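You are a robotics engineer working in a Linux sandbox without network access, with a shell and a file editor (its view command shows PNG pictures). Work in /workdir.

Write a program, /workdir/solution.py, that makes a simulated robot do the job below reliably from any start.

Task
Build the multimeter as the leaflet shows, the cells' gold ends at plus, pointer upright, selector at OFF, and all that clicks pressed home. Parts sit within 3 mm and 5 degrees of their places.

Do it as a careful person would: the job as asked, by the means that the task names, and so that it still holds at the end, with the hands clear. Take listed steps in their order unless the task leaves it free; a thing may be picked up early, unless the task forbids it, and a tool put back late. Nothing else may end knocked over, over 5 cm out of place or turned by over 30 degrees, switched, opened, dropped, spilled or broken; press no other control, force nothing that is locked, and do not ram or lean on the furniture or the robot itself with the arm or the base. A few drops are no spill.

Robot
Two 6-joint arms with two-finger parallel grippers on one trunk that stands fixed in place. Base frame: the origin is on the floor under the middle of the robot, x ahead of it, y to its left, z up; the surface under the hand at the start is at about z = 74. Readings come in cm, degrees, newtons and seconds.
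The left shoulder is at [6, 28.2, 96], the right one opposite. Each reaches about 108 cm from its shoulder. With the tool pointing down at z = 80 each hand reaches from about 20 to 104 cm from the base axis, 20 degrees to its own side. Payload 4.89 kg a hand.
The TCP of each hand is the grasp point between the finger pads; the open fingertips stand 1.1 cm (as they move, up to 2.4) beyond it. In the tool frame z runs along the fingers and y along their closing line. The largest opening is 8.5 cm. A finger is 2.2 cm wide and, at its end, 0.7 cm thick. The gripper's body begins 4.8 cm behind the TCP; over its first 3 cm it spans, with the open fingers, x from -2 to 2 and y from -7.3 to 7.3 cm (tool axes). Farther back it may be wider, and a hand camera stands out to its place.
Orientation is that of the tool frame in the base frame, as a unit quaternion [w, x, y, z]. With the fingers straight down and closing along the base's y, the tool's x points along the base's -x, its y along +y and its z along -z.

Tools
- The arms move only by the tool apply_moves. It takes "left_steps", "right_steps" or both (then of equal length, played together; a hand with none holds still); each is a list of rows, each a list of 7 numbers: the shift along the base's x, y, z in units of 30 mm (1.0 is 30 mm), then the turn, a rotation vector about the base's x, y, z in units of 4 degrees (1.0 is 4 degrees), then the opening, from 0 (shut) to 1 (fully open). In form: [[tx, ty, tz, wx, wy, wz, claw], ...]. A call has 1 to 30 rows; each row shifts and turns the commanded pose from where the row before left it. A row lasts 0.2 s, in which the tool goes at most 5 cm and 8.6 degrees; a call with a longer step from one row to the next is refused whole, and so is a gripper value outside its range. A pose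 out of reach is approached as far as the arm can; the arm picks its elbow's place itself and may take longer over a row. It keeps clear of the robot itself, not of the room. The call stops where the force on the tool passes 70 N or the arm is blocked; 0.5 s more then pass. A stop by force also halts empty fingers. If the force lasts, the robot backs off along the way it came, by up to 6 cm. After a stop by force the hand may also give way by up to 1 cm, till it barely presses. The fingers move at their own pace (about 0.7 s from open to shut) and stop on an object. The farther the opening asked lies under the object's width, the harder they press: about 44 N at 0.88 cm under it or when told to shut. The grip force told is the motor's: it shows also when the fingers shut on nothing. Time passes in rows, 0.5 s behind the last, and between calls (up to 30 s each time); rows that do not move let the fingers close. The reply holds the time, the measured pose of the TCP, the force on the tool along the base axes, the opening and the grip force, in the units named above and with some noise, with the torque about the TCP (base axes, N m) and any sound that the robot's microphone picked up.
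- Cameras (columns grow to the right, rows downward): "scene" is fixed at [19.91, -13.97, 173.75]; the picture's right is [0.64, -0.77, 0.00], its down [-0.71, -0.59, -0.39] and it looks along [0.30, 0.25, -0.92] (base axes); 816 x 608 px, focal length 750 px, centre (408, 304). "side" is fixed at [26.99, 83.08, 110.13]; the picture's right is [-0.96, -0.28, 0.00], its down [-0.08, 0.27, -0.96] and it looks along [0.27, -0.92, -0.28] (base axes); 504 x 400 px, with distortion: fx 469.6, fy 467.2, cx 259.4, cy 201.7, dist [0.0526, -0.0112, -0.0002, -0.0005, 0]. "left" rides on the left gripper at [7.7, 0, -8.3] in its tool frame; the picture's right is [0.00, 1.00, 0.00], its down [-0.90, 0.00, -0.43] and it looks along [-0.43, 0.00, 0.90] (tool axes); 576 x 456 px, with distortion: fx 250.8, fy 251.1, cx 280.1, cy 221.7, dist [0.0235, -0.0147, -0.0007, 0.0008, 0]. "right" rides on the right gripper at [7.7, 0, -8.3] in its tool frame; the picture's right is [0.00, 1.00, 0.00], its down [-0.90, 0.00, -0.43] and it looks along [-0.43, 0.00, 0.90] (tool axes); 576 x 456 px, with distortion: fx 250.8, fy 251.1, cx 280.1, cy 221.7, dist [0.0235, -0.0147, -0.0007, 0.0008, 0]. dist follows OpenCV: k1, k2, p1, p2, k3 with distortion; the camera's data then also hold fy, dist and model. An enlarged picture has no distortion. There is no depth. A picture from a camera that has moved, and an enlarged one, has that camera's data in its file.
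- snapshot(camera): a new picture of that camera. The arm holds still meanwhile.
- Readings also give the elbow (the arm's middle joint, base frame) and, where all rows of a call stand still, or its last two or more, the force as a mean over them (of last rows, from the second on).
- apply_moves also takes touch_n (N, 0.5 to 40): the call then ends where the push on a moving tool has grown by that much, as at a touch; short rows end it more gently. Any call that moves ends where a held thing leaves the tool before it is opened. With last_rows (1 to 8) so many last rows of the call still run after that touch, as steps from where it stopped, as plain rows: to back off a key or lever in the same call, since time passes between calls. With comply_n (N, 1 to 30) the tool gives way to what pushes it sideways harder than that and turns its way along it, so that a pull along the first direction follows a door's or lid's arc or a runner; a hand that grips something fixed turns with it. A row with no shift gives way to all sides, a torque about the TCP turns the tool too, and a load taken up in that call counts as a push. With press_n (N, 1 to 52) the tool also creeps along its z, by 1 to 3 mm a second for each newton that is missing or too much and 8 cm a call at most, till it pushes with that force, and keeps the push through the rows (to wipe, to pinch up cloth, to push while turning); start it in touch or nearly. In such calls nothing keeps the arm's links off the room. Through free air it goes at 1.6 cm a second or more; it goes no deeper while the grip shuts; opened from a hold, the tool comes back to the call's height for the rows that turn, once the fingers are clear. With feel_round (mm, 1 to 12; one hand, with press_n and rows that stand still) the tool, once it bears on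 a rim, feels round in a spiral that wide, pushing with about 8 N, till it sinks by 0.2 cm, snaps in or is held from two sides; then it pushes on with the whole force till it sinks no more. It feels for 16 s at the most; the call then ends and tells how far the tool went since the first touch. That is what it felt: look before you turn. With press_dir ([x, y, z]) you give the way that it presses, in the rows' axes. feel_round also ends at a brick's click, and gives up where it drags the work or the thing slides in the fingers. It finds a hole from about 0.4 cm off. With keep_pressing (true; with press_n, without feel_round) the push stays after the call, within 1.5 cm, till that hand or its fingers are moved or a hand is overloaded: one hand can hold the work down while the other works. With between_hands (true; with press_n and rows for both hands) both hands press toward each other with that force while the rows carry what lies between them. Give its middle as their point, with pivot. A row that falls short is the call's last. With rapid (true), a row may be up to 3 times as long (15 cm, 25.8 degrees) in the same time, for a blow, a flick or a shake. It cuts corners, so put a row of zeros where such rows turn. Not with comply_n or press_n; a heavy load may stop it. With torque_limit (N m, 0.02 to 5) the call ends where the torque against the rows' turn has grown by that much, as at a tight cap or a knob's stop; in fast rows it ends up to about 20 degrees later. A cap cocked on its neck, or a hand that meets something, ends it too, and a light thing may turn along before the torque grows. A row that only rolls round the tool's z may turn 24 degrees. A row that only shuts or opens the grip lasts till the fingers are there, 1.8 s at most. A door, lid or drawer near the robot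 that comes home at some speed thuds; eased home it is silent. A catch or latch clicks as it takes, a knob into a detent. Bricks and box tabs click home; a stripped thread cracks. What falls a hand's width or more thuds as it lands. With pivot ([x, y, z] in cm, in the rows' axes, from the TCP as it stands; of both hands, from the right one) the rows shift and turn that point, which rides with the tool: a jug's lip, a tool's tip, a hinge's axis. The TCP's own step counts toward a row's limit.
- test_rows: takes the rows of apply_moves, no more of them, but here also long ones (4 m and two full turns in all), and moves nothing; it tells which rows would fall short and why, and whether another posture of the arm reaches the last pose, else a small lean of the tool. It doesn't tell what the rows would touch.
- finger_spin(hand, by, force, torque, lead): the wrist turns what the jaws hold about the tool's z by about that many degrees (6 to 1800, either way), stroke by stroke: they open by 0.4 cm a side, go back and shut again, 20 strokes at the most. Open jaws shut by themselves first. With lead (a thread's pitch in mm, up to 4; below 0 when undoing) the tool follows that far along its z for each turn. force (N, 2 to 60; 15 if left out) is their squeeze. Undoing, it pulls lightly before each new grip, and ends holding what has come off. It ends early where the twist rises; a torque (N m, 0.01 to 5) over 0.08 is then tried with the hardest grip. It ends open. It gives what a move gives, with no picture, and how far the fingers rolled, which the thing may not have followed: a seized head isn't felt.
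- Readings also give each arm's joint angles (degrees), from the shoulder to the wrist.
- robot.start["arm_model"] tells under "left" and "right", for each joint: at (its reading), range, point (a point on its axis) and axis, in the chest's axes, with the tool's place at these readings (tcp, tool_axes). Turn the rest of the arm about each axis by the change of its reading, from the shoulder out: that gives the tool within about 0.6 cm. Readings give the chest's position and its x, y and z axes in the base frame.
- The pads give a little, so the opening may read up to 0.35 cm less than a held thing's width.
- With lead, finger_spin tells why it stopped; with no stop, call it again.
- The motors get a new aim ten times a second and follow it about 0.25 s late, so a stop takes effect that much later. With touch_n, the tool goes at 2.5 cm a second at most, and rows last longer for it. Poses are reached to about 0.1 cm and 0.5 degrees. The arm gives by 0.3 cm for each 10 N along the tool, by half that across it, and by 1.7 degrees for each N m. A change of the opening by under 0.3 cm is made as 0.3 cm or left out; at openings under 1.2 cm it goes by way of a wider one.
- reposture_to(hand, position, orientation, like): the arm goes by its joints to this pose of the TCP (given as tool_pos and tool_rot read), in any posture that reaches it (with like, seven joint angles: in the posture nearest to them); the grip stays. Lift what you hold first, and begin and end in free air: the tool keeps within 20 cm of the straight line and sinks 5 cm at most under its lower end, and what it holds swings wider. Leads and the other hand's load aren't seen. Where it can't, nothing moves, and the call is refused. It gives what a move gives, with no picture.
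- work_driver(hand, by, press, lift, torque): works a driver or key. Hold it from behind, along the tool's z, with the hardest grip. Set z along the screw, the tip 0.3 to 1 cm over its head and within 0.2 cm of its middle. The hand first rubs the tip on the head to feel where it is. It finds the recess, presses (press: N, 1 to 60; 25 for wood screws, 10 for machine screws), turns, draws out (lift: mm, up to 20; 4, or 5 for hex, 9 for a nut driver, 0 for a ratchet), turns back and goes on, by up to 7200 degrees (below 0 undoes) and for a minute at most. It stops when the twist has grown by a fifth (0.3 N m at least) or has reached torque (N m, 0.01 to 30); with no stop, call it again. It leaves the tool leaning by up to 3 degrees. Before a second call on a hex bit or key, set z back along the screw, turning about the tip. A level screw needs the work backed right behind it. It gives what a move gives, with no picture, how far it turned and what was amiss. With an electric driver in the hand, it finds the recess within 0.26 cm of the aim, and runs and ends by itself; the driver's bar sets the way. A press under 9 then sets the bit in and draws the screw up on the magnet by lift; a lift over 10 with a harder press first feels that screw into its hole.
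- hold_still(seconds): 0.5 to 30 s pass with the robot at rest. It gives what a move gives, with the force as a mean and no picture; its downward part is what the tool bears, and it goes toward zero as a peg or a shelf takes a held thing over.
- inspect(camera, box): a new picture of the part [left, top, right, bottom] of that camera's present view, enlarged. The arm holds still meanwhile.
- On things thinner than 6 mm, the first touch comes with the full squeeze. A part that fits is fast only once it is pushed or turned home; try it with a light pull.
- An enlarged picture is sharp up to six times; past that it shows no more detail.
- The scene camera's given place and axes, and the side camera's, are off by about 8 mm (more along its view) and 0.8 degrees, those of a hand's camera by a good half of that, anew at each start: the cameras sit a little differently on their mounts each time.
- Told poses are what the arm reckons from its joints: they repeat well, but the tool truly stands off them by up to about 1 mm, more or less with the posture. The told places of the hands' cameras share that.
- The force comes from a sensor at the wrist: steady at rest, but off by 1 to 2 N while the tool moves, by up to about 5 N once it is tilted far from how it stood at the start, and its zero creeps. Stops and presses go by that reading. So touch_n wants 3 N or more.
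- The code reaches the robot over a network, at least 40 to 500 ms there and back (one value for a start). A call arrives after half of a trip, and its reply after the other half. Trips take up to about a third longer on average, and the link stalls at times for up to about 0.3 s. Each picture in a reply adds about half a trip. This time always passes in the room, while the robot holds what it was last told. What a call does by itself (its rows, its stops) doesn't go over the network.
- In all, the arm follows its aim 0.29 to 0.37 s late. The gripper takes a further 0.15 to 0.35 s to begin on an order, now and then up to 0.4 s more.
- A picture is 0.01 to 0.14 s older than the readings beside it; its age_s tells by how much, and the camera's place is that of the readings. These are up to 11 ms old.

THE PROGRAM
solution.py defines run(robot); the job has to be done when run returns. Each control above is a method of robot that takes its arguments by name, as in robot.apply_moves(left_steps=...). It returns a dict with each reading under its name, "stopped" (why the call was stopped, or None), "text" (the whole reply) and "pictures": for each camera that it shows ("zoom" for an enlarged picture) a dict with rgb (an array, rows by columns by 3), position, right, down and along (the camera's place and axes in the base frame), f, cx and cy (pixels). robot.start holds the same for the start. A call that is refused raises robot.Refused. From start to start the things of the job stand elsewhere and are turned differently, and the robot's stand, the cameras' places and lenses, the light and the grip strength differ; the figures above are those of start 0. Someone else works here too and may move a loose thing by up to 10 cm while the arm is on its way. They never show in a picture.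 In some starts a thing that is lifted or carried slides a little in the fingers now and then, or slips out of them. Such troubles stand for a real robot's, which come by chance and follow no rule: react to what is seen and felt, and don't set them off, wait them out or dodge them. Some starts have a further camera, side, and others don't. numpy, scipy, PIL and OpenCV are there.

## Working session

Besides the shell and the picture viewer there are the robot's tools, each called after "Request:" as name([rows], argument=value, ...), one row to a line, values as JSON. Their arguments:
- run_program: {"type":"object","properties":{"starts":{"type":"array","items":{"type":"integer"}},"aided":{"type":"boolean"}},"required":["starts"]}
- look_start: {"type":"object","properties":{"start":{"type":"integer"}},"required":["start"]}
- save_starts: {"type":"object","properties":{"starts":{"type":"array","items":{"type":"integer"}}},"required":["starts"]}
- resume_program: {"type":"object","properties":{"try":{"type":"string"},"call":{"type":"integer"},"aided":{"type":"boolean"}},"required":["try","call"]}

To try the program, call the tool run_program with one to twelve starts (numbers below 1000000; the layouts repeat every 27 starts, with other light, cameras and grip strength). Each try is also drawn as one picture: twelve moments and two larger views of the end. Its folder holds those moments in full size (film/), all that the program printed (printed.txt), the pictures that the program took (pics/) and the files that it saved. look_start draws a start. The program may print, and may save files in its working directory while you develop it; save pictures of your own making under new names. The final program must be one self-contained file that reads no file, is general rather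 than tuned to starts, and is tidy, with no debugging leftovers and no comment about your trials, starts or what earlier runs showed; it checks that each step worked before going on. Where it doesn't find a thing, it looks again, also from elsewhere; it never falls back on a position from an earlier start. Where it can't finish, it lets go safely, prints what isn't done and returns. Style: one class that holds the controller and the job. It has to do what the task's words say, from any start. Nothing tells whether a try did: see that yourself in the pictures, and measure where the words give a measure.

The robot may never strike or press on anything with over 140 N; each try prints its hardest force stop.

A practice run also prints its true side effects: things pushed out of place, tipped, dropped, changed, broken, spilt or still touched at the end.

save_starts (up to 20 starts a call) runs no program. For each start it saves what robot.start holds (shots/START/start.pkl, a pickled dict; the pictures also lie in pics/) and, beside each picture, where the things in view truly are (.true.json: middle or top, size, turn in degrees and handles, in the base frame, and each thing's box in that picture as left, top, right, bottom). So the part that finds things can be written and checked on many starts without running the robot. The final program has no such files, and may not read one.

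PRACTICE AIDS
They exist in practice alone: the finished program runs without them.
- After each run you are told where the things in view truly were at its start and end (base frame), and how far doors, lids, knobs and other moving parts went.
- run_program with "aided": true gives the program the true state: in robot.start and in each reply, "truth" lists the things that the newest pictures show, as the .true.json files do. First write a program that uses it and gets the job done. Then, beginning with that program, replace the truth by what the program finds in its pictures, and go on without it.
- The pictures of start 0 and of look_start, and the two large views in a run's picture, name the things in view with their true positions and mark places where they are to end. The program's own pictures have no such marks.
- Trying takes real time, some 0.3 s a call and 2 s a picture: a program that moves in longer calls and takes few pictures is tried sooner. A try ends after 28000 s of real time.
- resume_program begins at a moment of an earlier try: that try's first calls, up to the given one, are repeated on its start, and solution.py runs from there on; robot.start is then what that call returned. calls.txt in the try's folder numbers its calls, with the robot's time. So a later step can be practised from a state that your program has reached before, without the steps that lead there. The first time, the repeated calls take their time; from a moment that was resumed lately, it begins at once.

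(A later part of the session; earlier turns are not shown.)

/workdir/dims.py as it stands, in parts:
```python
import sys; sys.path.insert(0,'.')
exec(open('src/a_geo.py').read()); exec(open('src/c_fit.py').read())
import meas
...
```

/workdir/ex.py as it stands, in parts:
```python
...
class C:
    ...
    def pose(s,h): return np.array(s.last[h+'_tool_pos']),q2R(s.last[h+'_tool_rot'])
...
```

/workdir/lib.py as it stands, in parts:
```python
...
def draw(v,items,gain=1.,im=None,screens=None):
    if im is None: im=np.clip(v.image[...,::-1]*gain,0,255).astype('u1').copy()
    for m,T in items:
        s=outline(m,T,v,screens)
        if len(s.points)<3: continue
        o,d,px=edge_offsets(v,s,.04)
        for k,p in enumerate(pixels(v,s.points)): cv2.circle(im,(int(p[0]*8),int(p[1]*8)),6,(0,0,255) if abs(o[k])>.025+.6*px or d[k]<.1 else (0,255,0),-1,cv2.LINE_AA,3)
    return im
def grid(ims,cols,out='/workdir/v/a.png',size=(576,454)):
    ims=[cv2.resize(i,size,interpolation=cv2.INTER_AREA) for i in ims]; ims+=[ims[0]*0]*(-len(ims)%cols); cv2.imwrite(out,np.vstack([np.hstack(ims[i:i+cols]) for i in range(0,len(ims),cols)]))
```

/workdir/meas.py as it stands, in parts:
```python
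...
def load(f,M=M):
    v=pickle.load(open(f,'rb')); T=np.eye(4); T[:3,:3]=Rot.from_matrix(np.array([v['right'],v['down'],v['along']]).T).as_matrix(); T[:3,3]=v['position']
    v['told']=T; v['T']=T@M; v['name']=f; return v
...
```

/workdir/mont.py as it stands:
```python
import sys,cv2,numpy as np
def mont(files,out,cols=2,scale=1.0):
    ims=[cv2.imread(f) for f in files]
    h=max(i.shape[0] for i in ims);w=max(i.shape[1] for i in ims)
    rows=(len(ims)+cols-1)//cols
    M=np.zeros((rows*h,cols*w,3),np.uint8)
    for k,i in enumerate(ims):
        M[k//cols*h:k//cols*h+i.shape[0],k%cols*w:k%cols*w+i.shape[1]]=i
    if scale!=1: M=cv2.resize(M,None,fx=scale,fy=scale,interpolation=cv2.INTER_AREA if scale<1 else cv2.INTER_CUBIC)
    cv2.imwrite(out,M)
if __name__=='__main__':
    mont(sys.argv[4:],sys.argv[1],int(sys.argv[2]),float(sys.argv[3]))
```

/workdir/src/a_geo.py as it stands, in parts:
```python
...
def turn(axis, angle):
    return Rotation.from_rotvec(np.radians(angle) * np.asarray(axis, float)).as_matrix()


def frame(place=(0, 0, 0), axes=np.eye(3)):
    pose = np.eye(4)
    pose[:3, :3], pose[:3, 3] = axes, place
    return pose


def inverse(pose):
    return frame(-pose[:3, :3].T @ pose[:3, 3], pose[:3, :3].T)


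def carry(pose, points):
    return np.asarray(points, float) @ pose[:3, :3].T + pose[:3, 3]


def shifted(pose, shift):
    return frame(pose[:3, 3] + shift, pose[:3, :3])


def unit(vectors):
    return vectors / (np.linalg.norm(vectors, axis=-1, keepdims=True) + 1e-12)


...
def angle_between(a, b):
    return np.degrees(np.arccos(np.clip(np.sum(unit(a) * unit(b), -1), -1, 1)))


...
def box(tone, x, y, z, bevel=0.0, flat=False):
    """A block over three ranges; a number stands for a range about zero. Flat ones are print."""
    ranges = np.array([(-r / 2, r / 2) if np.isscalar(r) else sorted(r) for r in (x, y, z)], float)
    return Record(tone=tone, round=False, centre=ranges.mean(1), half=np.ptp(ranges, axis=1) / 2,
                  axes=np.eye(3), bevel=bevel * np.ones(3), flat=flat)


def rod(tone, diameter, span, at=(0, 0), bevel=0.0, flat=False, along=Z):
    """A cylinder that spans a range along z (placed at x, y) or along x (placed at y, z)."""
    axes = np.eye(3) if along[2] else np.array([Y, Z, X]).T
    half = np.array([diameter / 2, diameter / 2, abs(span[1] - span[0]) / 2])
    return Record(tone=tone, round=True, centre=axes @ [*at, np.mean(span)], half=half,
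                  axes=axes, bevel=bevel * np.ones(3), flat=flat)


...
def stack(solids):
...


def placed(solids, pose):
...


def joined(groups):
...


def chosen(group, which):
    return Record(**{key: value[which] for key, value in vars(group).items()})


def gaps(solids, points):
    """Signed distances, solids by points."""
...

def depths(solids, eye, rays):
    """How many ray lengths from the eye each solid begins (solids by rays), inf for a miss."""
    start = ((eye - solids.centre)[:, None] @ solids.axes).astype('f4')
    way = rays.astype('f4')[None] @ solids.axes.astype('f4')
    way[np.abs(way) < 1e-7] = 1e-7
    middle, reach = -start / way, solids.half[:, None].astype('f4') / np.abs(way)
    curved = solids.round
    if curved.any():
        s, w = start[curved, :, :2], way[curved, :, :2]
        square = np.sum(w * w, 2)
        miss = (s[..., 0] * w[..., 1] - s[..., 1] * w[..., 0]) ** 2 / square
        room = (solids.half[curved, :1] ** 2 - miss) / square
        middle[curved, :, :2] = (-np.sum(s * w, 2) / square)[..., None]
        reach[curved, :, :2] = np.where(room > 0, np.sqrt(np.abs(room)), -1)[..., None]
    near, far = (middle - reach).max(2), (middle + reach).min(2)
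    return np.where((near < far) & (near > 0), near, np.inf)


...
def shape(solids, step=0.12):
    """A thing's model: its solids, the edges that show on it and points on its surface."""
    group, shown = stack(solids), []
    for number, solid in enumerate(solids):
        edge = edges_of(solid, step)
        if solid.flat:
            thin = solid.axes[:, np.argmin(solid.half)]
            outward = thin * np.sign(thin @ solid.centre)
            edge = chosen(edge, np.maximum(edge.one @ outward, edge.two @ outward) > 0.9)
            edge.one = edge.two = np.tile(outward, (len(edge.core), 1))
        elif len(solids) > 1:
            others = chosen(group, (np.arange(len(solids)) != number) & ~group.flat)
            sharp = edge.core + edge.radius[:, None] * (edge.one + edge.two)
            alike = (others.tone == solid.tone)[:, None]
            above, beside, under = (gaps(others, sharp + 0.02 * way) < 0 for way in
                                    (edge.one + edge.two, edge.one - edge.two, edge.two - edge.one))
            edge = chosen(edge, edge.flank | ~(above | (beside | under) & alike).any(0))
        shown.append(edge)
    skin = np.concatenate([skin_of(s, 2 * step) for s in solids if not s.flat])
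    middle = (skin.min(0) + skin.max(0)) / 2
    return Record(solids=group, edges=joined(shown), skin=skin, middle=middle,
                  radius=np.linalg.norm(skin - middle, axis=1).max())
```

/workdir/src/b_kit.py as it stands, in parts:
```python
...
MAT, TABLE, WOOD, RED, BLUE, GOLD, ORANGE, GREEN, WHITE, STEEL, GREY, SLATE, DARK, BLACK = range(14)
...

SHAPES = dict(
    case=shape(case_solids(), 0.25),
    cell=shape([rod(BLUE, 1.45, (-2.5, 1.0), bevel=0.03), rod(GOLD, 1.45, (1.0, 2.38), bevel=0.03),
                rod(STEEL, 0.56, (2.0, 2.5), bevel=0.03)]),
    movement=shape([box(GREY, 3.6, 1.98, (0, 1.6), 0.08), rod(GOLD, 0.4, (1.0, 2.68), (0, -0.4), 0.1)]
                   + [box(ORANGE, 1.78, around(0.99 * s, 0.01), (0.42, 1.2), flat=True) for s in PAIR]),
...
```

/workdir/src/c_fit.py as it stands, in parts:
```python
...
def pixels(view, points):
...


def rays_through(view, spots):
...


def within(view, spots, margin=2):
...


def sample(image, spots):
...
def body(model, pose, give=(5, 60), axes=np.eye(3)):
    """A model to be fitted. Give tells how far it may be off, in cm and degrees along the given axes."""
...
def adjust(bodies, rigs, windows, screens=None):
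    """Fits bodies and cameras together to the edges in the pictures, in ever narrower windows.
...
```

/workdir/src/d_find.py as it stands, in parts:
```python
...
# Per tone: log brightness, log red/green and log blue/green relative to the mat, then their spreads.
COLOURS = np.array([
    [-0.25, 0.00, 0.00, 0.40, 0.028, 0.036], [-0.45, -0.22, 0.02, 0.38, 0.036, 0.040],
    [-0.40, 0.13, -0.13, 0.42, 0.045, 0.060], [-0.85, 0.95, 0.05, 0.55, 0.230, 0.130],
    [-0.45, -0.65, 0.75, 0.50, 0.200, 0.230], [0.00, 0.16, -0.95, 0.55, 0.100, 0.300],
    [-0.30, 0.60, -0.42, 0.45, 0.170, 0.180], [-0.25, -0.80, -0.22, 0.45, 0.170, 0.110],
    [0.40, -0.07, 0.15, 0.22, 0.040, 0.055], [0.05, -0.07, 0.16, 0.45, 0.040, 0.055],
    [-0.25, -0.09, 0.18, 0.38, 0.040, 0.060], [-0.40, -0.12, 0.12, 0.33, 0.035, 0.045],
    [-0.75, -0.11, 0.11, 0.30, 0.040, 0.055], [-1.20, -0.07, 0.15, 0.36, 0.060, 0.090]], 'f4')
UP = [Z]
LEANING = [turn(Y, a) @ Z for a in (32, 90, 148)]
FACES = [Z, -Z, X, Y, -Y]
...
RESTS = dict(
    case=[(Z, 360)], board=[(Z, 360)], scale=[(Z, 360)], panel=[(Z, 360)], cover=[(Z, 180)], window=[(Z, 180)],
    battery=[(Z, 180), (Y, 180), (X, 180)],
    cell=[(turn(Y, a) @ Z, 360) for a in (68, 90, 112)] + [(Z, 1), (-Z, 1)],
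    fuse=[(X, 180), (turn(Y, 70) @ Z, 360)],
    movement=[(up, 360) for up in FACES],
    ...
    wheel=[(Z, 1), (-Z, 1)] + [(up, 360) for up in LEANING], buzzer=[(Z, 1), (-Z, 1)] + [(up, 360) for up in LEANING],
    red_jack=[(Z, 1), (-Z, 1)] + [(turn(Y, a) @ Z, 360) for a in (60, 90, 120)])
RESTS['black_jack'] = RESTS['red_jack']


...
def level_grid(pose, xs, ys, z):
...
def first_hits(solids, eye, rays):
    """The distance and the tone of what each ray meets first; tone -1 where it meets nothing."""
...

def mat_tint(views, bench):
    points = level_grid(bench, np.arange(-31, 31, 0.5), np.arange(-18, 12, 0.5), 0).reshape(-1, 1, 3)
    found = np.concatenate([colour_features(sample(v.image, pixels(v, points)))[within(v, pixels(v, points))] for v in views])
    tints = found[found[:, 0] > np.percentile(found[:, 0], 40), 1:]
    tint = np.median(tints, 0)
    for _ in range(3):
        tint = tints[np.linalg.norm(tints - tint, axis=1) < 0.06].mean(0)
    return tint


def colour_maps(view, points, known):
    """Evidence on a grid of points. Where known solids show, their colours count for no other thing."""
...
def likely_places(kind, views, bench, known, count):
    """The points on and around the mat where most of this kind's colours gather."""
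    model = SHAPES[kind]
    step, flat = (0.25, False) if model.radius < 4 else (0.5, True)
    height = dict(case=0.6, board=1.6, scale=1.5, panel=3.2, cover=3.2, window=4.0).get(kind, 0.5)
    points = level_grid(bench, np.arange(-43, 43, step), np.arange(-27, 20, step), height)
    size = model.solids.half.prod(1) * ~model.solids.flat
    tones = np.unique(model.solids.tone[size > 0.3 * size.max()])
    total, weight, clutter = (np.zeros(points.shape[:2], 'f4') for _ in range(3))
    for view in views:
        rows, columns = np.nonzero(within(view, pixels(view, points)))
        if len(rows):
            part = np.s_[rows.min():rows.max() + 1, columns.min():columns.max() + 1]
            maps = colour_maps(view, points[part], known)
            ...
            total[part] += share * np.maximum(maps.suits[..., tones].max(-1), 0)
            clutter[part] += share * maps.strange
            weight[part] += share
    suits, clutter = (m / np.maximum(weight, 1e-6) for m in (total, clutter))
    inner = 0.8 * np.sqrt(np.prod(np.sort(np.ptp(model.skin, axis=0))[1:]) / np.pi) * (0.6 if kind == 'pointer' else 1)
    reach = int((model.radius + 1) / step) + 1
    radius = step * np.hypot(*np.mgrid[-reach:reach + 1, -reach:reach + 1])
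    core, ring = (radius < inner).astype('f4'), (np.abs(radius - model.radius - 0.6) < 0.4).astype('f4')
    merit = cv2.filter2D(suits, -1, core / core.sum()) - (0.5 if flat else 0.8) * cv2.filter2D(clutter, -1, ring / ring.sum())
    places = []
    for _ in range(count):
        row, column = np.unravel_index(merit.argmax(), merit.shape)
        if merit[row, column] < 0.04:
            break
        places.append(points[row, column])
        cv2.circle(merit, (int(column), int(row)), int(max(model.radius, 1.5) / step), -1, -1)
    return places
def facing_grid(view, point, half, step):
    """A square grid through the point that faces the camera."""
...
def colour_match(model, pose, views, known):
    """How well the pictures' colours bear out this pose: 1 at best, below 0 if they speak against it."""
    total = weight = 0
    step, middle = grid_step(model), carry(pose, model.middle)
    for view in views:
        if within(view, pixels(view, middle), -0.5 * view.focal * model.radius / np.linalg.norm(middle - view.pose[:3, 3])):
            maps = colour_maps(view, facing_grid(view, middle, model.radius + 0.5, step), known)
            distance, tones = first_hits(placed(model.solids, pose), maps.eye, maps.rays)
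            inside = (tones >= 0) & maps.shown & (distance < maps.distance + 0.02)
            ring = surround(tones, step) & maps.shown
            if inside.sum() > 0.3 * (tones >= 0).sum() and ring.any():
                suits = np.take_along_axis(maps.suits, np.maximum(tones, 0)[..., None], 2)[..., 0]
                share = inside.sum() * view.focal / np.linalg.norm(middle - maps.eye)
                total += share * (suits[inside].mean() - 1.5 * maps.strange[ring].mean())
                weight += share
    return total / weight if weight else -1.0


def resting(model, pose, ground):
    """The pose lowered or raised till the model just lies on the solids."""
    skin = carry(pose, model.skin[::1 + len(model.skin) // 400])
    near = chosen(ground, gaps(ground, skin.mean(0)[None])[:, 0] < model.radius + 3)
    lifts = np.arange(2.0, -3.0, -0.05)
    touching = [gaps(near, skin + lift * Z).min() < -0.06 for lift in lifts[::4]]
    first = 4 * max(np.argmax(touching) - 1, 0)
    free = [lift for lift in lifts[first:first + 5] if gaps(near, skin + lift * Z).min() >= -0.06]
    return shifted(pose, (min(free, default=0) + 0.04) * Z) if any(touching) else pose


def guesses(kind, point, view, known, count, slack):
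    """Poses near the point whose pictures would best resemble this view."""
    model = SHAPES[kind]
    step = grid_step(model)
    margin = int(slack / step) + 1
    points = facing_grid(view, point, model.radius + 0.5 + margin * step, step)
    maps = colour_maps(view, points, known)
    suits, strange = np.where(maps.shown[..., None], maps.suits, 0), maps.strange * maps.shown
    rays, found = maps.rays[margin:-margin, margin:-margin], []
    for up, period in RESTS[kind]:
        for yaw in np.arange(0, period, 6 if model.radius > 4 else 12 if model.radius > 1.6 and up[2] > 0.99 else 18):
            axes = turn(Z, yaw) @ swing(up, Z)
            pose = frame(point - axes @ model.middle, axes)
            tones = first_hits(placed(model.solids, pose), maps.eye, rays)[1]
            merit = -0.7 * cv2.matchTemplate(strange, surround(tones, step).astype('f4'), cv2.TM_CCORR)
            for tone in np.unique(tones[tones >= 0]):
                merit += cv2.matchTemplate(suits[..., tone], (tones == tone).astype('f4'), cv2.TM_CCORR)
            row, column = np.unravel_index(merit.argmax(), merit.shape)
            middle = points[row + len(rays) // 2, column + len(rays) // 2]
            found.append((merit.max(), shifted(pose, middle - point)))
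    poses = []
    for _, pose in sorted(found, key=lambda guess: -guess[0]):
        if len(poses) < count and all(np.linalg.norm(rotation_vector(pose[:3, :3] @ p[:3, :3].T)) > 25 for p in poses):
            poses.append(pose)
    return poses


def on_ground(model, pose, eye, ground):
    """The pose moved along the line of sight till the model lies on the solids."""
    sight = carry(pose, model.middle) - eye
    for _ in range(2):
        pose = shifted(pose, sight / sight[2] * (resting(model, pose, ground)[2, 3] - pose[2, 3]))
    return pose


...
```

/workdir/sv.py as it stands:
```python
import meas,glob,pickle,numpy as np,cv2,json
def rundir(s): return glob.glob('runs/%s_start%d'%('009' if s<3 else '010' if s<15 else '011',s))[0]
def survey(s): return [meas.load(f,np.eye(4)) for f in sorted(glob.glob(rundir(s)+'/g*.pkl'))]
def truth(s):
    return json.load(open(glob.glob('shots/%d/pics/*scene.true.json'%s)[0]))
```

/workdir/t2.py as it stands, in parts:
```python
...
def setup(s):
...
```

View /workdir/v/a.png

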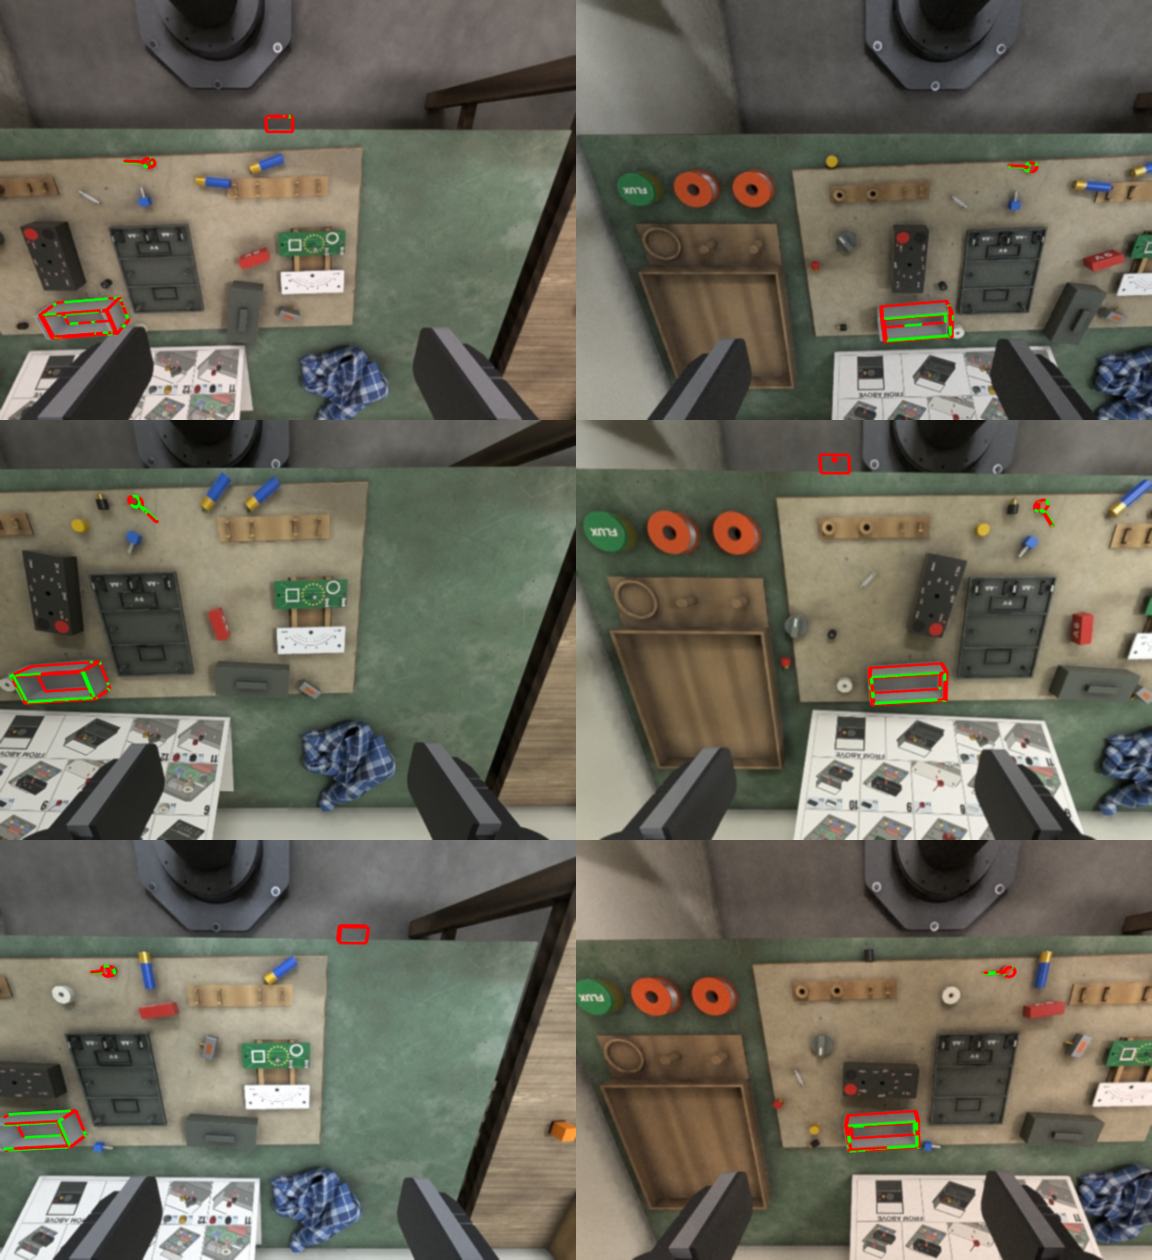

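```bash
cd /workdir; python3 - <<'E'
from lib import *
from t2 import setup
j=json.load(open('start0/pics/000_scene.json')); print(j)
v=Record(pose=frame(j['position'],np.array([j['right'],j['down'],j['along']]).T),focal=j['f'],centre=np.array([j['cx'],j['cy']]))
def gp(u,z): r=rays_through(v,u); return v.pose[:3,3]+r*(z-v.pose[2,3])/r[2]
a,b=gp((432,131),74),gp((655,291),74); print(a,b,np.linalg.norm(a-b))
d=unit(b-a); r=rays_through(v,(793,107)); c=v.pose[:3,3]+r*((b-v.pose[:3,3])@d)/(r@d); print(c,c-b,np.linalg.norm(c-b),angle_between(c-b,Z))
ims=[]
for s in range(27):
    V,B,F,tint=setup(s); B[2,3]=75
    P=level_grid(B,np.arange(-45,45,.25),np.arange(30,-32,-.25),-.9); tot=np.zeros(P.shape); cnt=np.zeros(P.shape[:2]+(1,))+1e-6
    for w in V[6:]:
        u=pixels(w,P); ok=(within(w,u)&(first_hits(w.hand,w.pose[:3,3],P-w.pose[:3,3])[1]<0))[...,None]; tot+=sample(w.image,u)*ok; cnt+=ok
    ims.append((tot/cnt)[...,::-1].astype('u1'))
grid(ims[:20],5,size=(360,248))
E
```

```text
{'position': [19.91, -13.97, 173.75], 'right': [0.6375, -0.7704, 0.0], 'down': [-0.7104, -0.5879, -0.387], 'along': [0.2982, 0.2467, -0.9221], 'f': 750.0, 'cx': 408.0, 'cy': 304.0, 'age_s': 0.093}
[77.696 28.867 74.   ] [ 76.625 -13.624  74.   ] 42.505071026430215
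[ 75.103 -13.586 117.986] [-1.522  0.038 43.986] 44.012457796978325 1.9821058462640928
```

View /workdir/v/a.png

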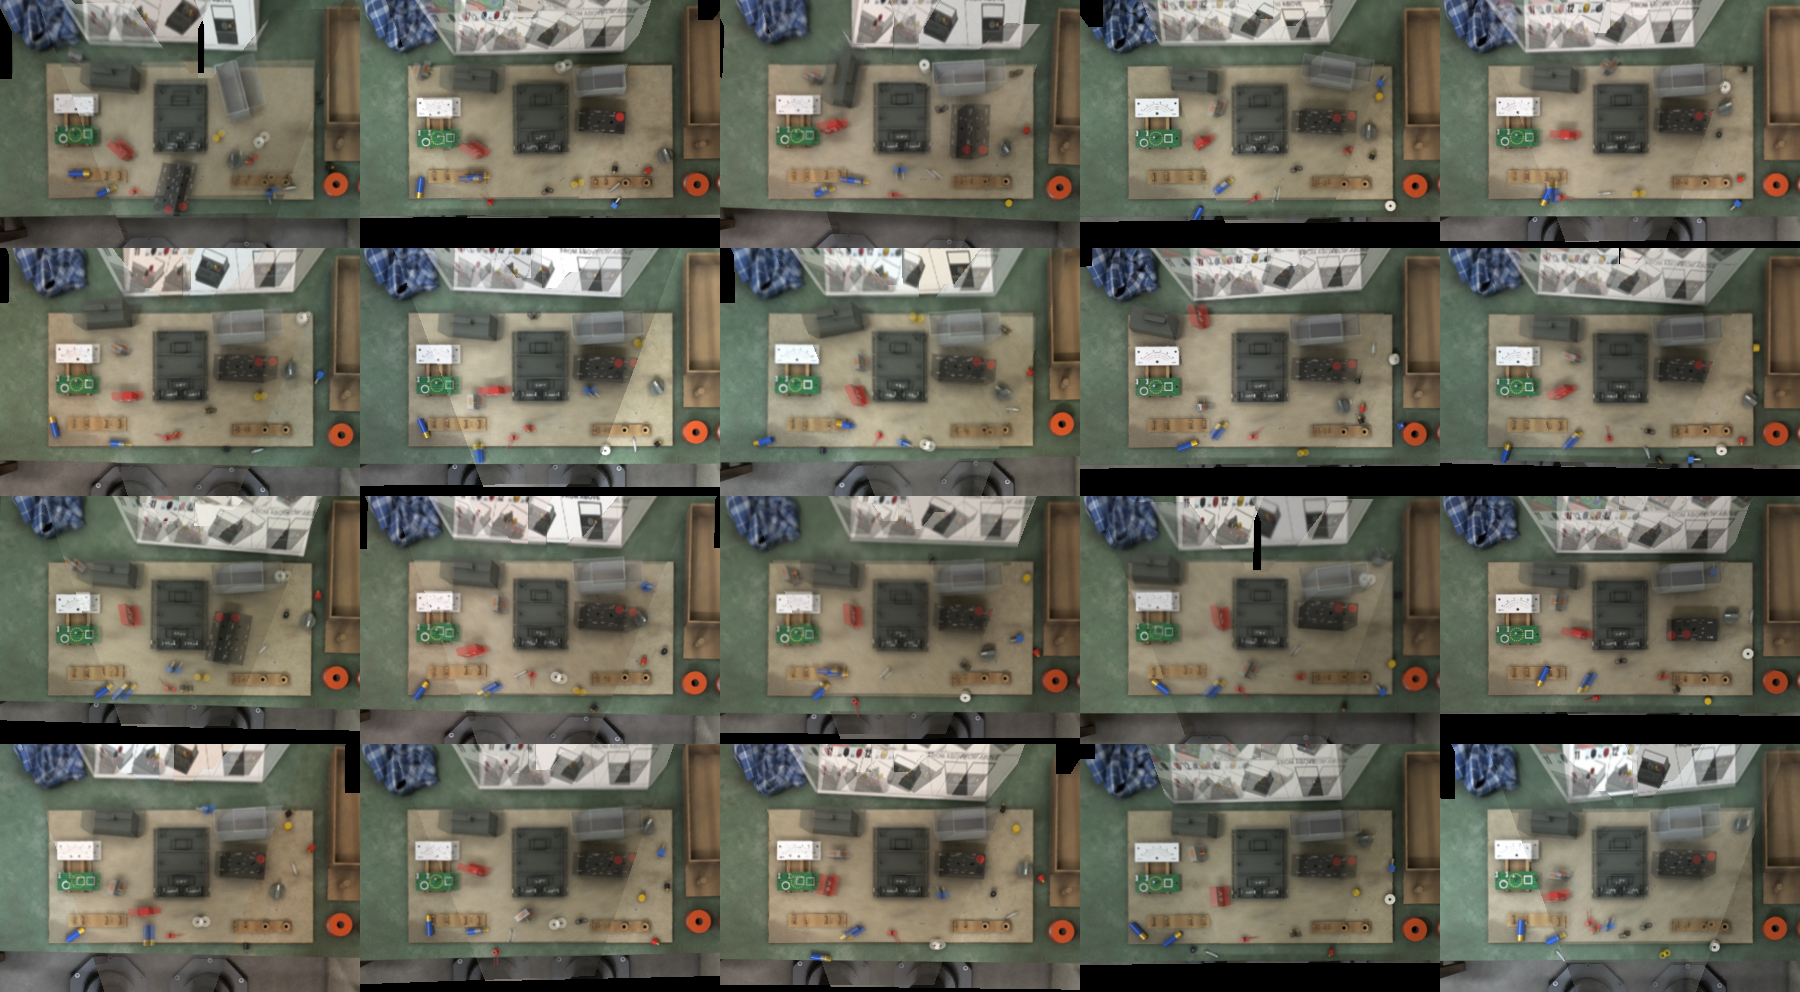

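```bash
cd /workdir; python3 - <<'E'
from lib import *
j=json.load(open('start0/pics/000_scene.json'))
v=Record(pose=frame(j['position'],np.array([j['right'],j['down'],j['along']]).T),focal=j['f'],centre=np.array([j['cx'],j['cy']]))
def gp(u,z): r=rays_through(v,u); return v.pose[:3,3]+r*(z-v.pose[2,3])/r[2]
a,b=gp((432,131),74),gp((655,291),74)
d=unit(b-a); r=rays_through(v,(489,0)); c=v.pose[:3,3]+r*((a-v.pose[:3,3])@d)/(r@d); print(c,c-a,np.linalg.norm(c-a),angle_between(c-a,Z))
E
python3 mont.py v/a.png 3 1 shots/0/pics/*side.png shots/2/pics/*side.png shots/5/pics/*side.png 2>&1 | tail -1; ls shots/*/pics/*side.png | head -30 | tr '\n' ' '
```

```text
[89.267 28.576 92.72 ] [11.571 -0.292 18.72 ] 22.00932775167835 31.730260804825413
shots/0/pics/000_side.png shots/1/pics/000_side.png shots/10/pics/000_side.png shots/11/pics/000_side.png shots/12/pics/000_side.png shots/13/pics/000_side.png shots/14/pics/000_side.png shots/15/pics/000_side.png shots/16/pics/000_side.png shots/17/pics/000_side.png shots/18/pics/000_side.png shots/19/pics/000_side.png shots/2/pics/000_side.png shots/20/pics/000_side.png shots/21/pics/000_side.png shots/22/pics/000_side.png shots/23/pics/000_side.png shots/24/pics/000_side.png shots/25/pics/000_side.png shots/26/pics/000_side.png shots/27/pics/000_side.png shots/28/pics/000_side.png shots/29/pics/000_side.png shots/3/pics/000_side.png shots/30/pics/000_side.png shots/31/pics/000_side.png shots/32/pics/000_side.png shots/33/pics/000_side.png shots/34/pics/000_side.png shots/35/pics/000_side.png 
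```

View /workdir/start0/pics/000_side.png

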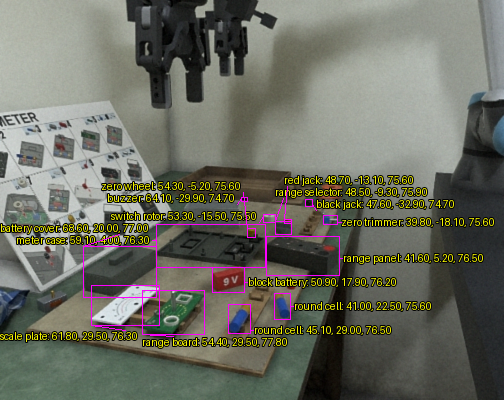

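```bash
cd /workdir; python3 - <<'E'
import pickle,json
s=pickle.load(open('shots/0/start.pkl','rb'))
print([k for k in s]); print(json.dumps(s['arm_model']))
for k in s:
    if 'chest' in k: print(k,s[k])
for n in (1,5,9,23):
    s=pickle.load(open('shots/%d/start.pkl'%n,'rb')); print(s['left_tool_pos'],s['right_tool_pos'],s['chest position'],s['left_joint angles'],s['right_joint angles'])
E
ls runs; head -c 1500 runs/010_start4/calls.txt
```

```text
['stopped', 'text', 't', 'left_tool_pos', 'left_tool_rot', 'left_contact_force', 'left_wrist_torque', 'left_width', 'left_finger_force', 'left_joint angles', 'left_elbow', 'right_tool_pos', 'right_tool_rot', 'right_contact_force', 'right_wrist_torque', 'right_width', 'right_finger_force', 'right_joint angles', 'right_elbow', 'chest position', 'chest axes', 'pictures', 'arm_model']
{"left": {"at": [0.18, -1.75, 0.0, 104.83, 103.09, 90.03, 0.19], "range": [[-170.0, 170.0], [-95.0, 112.0], [0.0, 0.0], [2.0, 164.0], [-66.0, 273.0], [-170.0, 170.0], [-175.0, 175.0]], "point": [[6.0, 42.0, 0.0], [5.96, 28.2, 0.0], [5.96, 28.2, 0.0], [4.7, 41.3, 42.48], [42.88, 41.18, 33.6], [42.84, 28.48, 33.6], [52.84, 28.46, 23.6]], "axis": [[0.0, 0.0, -1.0], [0.0031, 1.0, 0.0], [0.0, 0.0, 0.0], [0.0031, 1.0, 0.0], [-0.0031, -1.0, 0.0], [1.0, -0.0031, 0.0], [0.0, -0.0005, 1.0]], "slides": [false, false, false, false, false, false, false], "tcp": [52.84, 28.47, 9.4], "tool_axes": [[-1.0, -0.0002, 0.0], [-0.0002, 1.0, 0.0005], [0.0, 0.0005, -1.0]]}, "right": {"at": [9.74, 15.13, 0.0, 82.57, 97.73, 90.0, 9.75], "range": [[-170.0, 170.0], [-95.0, 112.0], [0.0, 0.0], [2.0, 164.0], [-66.0, 273.0], [-170.0, 170.0], [-175.0, 175.0]], "point": [[6.0, -42.0, 0.0], [3.66, -28.4, 0.0], [3.66, -28.4, 0.0], [16.81, -39.43, 41.03], [55.1, -32.86, 35.77], [52.95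, -20.34, 35.77], [62.81, -18.65, 25.78]], "axis": [[0.0, 0.0, 1.0], [-0.1692, 0.9856, 0.0], [0.0, 0.0, 0.0], [-0.1692, 0.9856, 0.0], [0.1692, -0.9856, 0.0], [-0.9856, -0.1692, -0.0005], [0.0004, 0.0001, -1.0]], "slides": [false, false, false, false, false, false, false], "tcp": [62.82, -18.65, 11.57], "tool_axes": [[-1.0, 0.0001, -0.0004], [0.0001, 1.0, 0.0001], [0.0004, 0.0001, -1.0]]}}
chest position [0.02, 0.0, 96.01]
chest axes [[1.0, 0.0, 0.0], [0.0, 1.0, 0.0], [0.0, 0.0, 1.0]]
[66.06, 22.51, 99.29] [50.92, -34.96, 98.62] [0.0, -0.0, 95.99] [5.7, 20.0, 0.0, 88.5, 108.5, 90.0, 5.8] [-8.3, -3.4, 0.0, 116.9, 113.4, 89.9, -8.4]
[61.41, 21.04, 99.87] [67.42, -31.76, 104.99] [-0.0, -0.0, 96.01] [7.7, 14.6, 0.0, 94.8, 109.5, 90.0, 7.7] [-3.0, 16.8, 0.0, 84.2, 101.1, 90.0, -3.0]
[57.35, 28.41, 104.58] [65.28, -24.46, 98.66] [-0.01, 0.02, 96.01] [0.2, 4.6, 0.0, 99.6, 104.2, 90.0, 0.2] [4.0, 18.6, 0.0, 91.5, 110.0, 90.0, 3.9]
[61.08, 35.34, 109.0] [57.19, -17.35, 105.35] [0.0, 0.02, 96.01] [-7.1, 6.7, 0.0, 90.7, 97.4, 90.0, -7.1] [12.1, 9.4, 0.0, 93.0, 102.4, 90.0, 12.1]
003_start4
004_start4
005_start4
006_start4
007_start23
008_start4
009_start0
009_start1
009_start2
010_start10
010_start11
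010_start12
010_start13
010_start14
010_start3
010_start4
010_start5
010_start6
010_start7
010_start8
010_start9
011_start15
011_start16
011_start17
011_start18
011_start19
011_start20
011_start21
011_start22
011_start23
011_start24
011_start25
011_start26
012_start4
013_start4
014_start0
014_start8
1 2.4 s apply_moves
2 2.6 s inspect
3 3.0 s inspect
4 4.9 s apply_moves
5 5.2 s inspect
6 5.5 s inspect
7 7.5 s apply_moves
8 7.7 s inspect
9 8.1 s inspect
10 11.1 s apply_moves
11 11.3 s inspect
12 15.8 s apply_moves
13 16.1 s inspect
14 19.3 s apply_moves
15 21.2 s apply_moves
16 22.5 s hold_still
17 22.8 s inspect
18 23.1 s inspect
19 25.4 s apply_moves
20 26.7 s hold_still
21 27.0 s inspect
22 27.3 s inspect
```

```bash
cd /workdir; python3 - <<'E'
import re
p='src/d_find.py'; s=open(p).read()
# colours
a=s.index('COLOURS = np.array(['); b=s.index("UP = [Z]")
s=s[:a]+'''COLOURS = np.array([
    [-0.25, 0.00, 0.00, 0.40, 0.028, 0.036], [-0.45, -0.21, 0.01, 0.38, 0.036, 0.040],
    [-0.40, 0.13, -0.13, 0.42, 0.045, 0.060], [-0.90, 1.00, 0.05, 0.55, 0.260, 0.130],
    [-0.48, -0.62, 0.78, 0.50, 0.200, 0.200], [-0.05, 0.15, -0.90, 0.55, 0.100, 0.330],
    [-0.50, 0.60, -0.45, 0.45, 0.170, 0.150], [-0.27, -0.75, -0.22, 0.45, 0.200, 0.110],
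    [0.38, -0.06, 0.14, 0.24, 0.040, 0.055], [0.00, -0.07, 0.14, 0.45, 0.040, 0.055],
    [-0.30, -0.07, 0.15, 0.36, 0.035, 0.050], [-0.40, -0.10, 0.11, 0.33, 0.035, 0.045],
    [-0.75, -0.11, 0.08, 0.34, 0.035, 0.055], [-1.15, -0.06, 0.13, 0.38, 0.050, 0.090]], 'f4')
'''+s[b+len("UP = [Z]\n"):]
s=s.replace("red_jack=[(Z, 1), (-Z, 1)] + [","red_jack=[(-Z, 1)] + [")
s=s.replace("RESTS['black_jack'] = RESTS['red_jack']\n","""RESTS.update(black_jack=RESTS['red_jack'], second_cell=RESTS['first_cell'])
# Parts are told apart within these groups, the large ones first.
LOOKALIKES = (('case',), ('board',), ('scale',), ('panel', 'cover', 'window'), ('battery',), ('first_cell',),
              ('second_cell',), ('selector', 'movement'), ('rotor',), ('trimmer',), ('wheel',),
              ('red_jack', 'pointer'), ('black_jack', 'buzzer'), ('fuse',))
""")
s=s.replace("    cell=[(turn(Y, a)","    first_cell=[(turn(Y, a)")
s=s.replace('''def mat_tint(views, bench):''','''def find_leaflet(views, bench):
    """The pose of the leaflet's lower edge: where the table turns white behind the mat."""
    xs, best = np.arange(-25, 31, 0.5), None
    for yaw, y in itertools.product(np.arange(-8, 8.1, 1), np.arange(14, 24, 0.25)):
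        foot = bench @ frame((0, y, -0.9), turn(Z, yaw))
        points, merit = level_grid(foot, xs, (-1.2, -0.4, 0.4), 0), 0
        for view in views:
            spots = pixels(view, points)
            light = np.log(sample(view.image, spots).min(-1) + 10)
            merit += np.clip(light[2] - light[:2].max(0), 0, 0.5)[within(view, spots).all(0)].sum()
        if best is None or merit > best[0]:
            best = merit, foot
    return best[1]


def mat_tint(views, bench):''')
s=s.replace("np.arange(-27, 20, step)","np.arange(-24, 19, step)")
s=s.replace("step, flat = (0.25, False) if model.radius < 4 else (0.5, True)","step, large = (0.25, False) if model.radius < 4 else (0.5, True)").replace("(0.5 if flat else 0.8)","(0.5 if large else 0.8)")
s=s.replace('''                share = inside.sum() * view.focal / np.linalg.norm(middle - maps.eye)
                total += share * (suits[inside].mean() - 1.5 * maps.strange[ring].mean())''','''                share = inside.sum() * view.focal / np.linalg.norm(middle - maps.eye)
                rarity = np.bincount(tones[inside])[tones[inside]] ** -0.4
                total += share * (np.average(suits[inside], weights=rarity) - 1.5 * maps.strange[ring].mean())''')
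a=s.index('def resting('); b=s.index('def guesses(')
s=s[:a]+'''def resting(model, pose, known):
    """The pose lowered or raised till the model lies on the known solids."""
    skin = carry(pose, model.skin[::1 + len(model.skin) // 400])
    solids = nearby(known, skin.mean(0), model.radius + 3)
    lift = -3.0
    for step in (0.4, 0.05):
        while lift < 5 and gaps(solids, skin + (lift + step) * Z).min(initial=1) < -0.25:
            lift += step
    return shifted(pose, (lift + 0.275) * Z)


'''+s[b:]
a=s.index('def on_ground(')
s=s[:a]+'''def on_ground(model, pose, eye, known):
    """The pose moved along the line of sight till the model lies on the known solids."""
    sight = carry(pose, model.middle) - eye
    for _ in range(2):
        pose = shifted(pose, sight / sight[2] * (resting(model, pose, known)[2, 3] - pose[2, 3]))
    return pose


def rate(kind, pose, views, known):
    """Fits a pose to the views and rates it by colours and edges."""
    model = SHAPES[kind]
    large = model.radius > 4
    thing = body(model, pose, ((0.5, 0.5, 0.08), (1, 1, 10)) if large else ((0.35, 0.35, 0.2), 20))
    windows = (0.5,) * large + (0.3, 0.2, 0.14, 0.1, 0.07, 0.05)
    adjust([thing], [rig(views)], windows, nearby(known, carry(pose, model.middle), model.radius + 6))
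    thing.kind, thing.colour = kind, colour_match(model, thing.pose, views, known)
    thing.merit = 0.5 * thing.colour + 0.5 * thing.match
    return thing


def recognise(kind, point, views, known, count=3):
    """The best fit of this kind of part near the point, or None if no view shows the place."""
    model = SHAPES[kind]
    views = [v for v in views if within(v, pixels(v, point), -60 * (model.radius > 4))]
    if not views:
        return None

    def worth(view):
        maps = colour_maps(view, facing_grid(view, point, model.radius, model.radius / 4), known)
        clear = maps.shown & (maps.distance > 1 - 1.2 / np.linalg.norm(point - maps.eye))
        return clear.mean() ** 3 * unit(point - maps.eye)[2] ** 2 * np.sqrt(view.focal / np.linalg.norm(point - maps.eye))

    views = sorted(views, key=worth, reverse=True)[:4]
    poses = guesses(kind, point, views[0], known, count, 0.5 + 0.45 * model.radius)
    fits = [rate(kind, on_ground(model, pose, views[0].pose[:3, 3], known), views, known) for pose in poses]
    return max(fits, key=lambda thing: thing.merit)


def middle_of(thing):
    return carry(thing.pose, thing.model.middle)


def tell_apart(kinds, views, bench, known):
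    """Finds parts that resemble each other, giving each the place that suits them all best."""
    places, apart = [], min(SHAPES[kind].radius for kind in kinds) * 0.6
    for kind in kinds:
        places += [point for point in likely_places(kind, views, bench, known, len(kinds) + 2)
                   if all(np.linalg.norm((point - other)[:2]) > apart for other in places)]
    options = []
    for kind in kinds:
        fits = []
        for point in places:
            if len(kinds) > 1 or not any(fit.merit > 0.75 for fit in fits):
                fits += filter(None, [recognise(kind, point, views, known)])
        options.append([fit for fit in fits if fit.merit > 0.33] + [None])
    choices = [[fit for fit in choice if fit] for choice in itertools.product(*options)]
    choices = [choice for choice in choices if all(np.linalg.norm((middle_of(a) - middle_of(b))[:2]) > apart
                                                   for a, b in itertools.combinations(choice, 2))]
    return max(choices, key=lambda choice: sum(fit.merit for fit in choice))
'''
open(p,'w').write(s)

p='src/b_kit.py'; s=open(p).read()
s=s.replace("    cell=shape([rod(BLUE, 1.45, (-2.5, 1.0), bevel=0.03), rod(GOLD, 1.45, (1.0, 2.38), bevel=0.03),\n                rod(STEEL, 0.56, (2.0, 2.5), bevel=0.03)]),\n","    first_cell=CELL, second_cell=CELL,\n")
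s=s.replace("SHAPES = dict(","""def room_solids(bench, leaflet):
    \"\"\"All that stands fixed: the bench, the table under it, the leaning leaflet and the robot's trunk.\"\"\"
    ground = stack([box(MAT, 66, (-19.5, 13.5), (-6, -0.01)), box(TABLE, 160, (-24, 50), (-6, -0.9))])
    return joined([placed(SHAPES['bench'].solids, bench), placed(ground, bench),
                   placed(stack([box(WHITE, 80, (0, 12), (0, 31))]), leaflet @ frame(axes=turn(X, -30))),
                   stack([box(DARK, (-20, 14), 66, (0, 106))])])


CELL = shape([rod(BLUE, 1.45, (-2.5, 1.0), bevel=0.03), rod(GOLD, 1.45, (1.0, 2.38), bevel=0.03),
              rod(STEEL, 0.56, (2.0, 2.5), bevel=0.03)])
SHAPES = dict(""")
open(p,'w').write(s)

p='src/a_geo.py'; s=open(p).read()
s=s.replace('''def depths(solids, eye, rays):''','''def nearby(solids, point, reach):
    return chosen(solids, ~solids.flat & (gaps(solids, point[None])[:, 0] < reach))


def depths(solids, eye, rays):''')
open(p,'w').write(s)
E
cat > t3.py <<'E'
from lib import *
from t2 import setup
NAMES={'meter case':'case','block battery':'battery','switch rotor':'rotor','scale plate':'scale','round cell':'cell','battery cover':'cover','range board':'board','meter fuse':'fuse','buzzer':'buzzer','zero trimmer':'trimmer','range panel':'panel','range selector':'selector','zero wheel':'wheel','red jack':'red_jack','black jack':'black_jack'}
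def run(s,verbose=False):
    t0=time.time()
    V,B,F,tint=setup(s); B[2,3]=75.0
    Lf=find_leaflet(V[6:],B); known=room_solids(B,Lf); T=truth(s)['things']; found=[]; line=[]
    for kinds in LOOKALIKES:
        fits=tell_apart(kinds,V[:6],B,known)
        line+=[k+':NONE' for k in kinds if k not in [f.kind for f in fits]]
        for f in fits:
            found.append(f); known=joined([known,placed(f.model.solids,f.pose)]); kind=f.kind
            c=middle_of(f); tt=[t for t in T if NAMES[t['name']]==kind or NAMES[t['name']]=='cell' and 'cell' in kind]
            e=min([np.linalg.norm(c-t['centre']) for t in tt],default=-1)
            if e>(1.2 if 'cell' in kind else .7) or f.merit<.55: line.append('%s:e%.1f m%.2f c%.2f'%(kind,e,f.merit,f.colour))
    print(s,'%.0fs'%(time.time()-t0),'leaf %.1f'%(inverse(B)@Lf)[1,3],' | '.join(line),flush=True)
    pickle.dump((B,Lf,{f.kind:f.pose for f in found}),open('v/found%d.pkl'%s,'wb'))
    return V,found
if __name__=='__main__':
    S=[int(a) for a in sys.argv[1:]]
    for s in S: V,found=run(s,len(S)==1)
    if len(S)==1: grid([draw(v,[(f.model,f.pose) for f in found]) for v in V[:6]],3)
E
export OMP_NUM_THREADS=1 OPENBLAS_NUM_THREADS=1; (python3 t3.py $(seq 0 13) > v/o1.txt 2>&1 &  python3 t3.py $(seq 14 26) > v/o2.txt 2>&1; wait); cat v/o1.txt v/o2.txt
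```

```text
Traceback (most recent call last):
  File "/workdir/t3.py", line 21, in <module>
    for s in S: V,found=run(s,len(S)==1)
                        ~~~^^^^^^^^^^^^^
  File "/workdir/t3.py", line 9, in run
    fits=tell_apart(kinds,V[:6],B,known)
  File "/workdir/src/d_find.py", line 299, in tell_apart
    fits += filter(None, [recognise(kind, point, views, known)])
                          ~~~~~~~~~^^^^^^^^^^^^^^^^^^^^^^^^^^^
  File "/workdir/src/d_find.py", line 280, in recognise
    fits = [rate(kind, on_ground(model, pose, views[0].pose[:3, 3], known), views, known) for pose in poses]
            ~~~~^^^^^^^^^^^^^^^^^^^^^^^^^^^^^^^^^^^^^^^^^^^^^^^^^^^^^^^^^^^^^^^^^^^^^^^^^
  File "/workdir/src/d_find.py", line 259, in rate
    windows = (0.5,) * large + (0.3, 0.2, 0.14, 0.1, 0.07, 0.05)
              ~~~~~~~^~~~~~~
TypeError: can't multiply sequence by non-int of type 'numpy.bool'
Traceback (most recent call last):
  File "/workdir/t3.py", line 21, in <module>
    for s in S: V,found=run(s,len(S)==1)
                        ~~~^^^^^^^^^^^^^
  File "/workdir/t3.py", line 9, in run
    fits=tell_apart(kinds,V[:6],B,known)
  File "/workdir/src/d_find.py", line 299, in tell_apart
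    fits += filter(None, [recognise(kind, point, views, known)])
                          ~~~~~~~~~^^^^^^^^^^^^^^^^^^^^^^^^^^^
  File "/workdir/src/d_find.py", line 280, in recognise
    fits = [rate(kind, on_ground(model, pose, views[0].pose[:3, 3], known), views, known) for pose in poses]
            ~~~~^^^^^^^^^^^^^^^^^^^^^^^^^^^^^^^^^^^^^^^^^^^^^^^^^^^^^^^^^^^^^^^^^^^^^^^^^
  File "/workdir/src/d_find.py", line 259, in rate
    windows = (0.5,) * large + (0.3, 0.2, 0.14, 0.1, 0.07, 0.05)
              ~~~~~~~^~~~~~~
TypeError: can't multiply sequence by non-int of type 'numpy.bool'
```

```bash
cd /workdir; sed -i 's/radius=np.linalg.norm(skin - middle, axis=1).max())/radius=float(np.linalg.norm(skin - middle, axis=1).max()))/' src/a_geo.py
export OMP_NUM_THREADS=1 OPENBLAS_NUM_THREADS=1; (python3 t3.py $(seq 0 13) > v/o1.txt 2>&1 &  python3 t3.py $(seq 14 26) > v/o2.txt 2>&1; wait); cat v/o1.txt v/o2.txt
```

```text
Still running in the background as job /tmp/bash_jobs.1000/ee56702d3185 (pid 3257).
```

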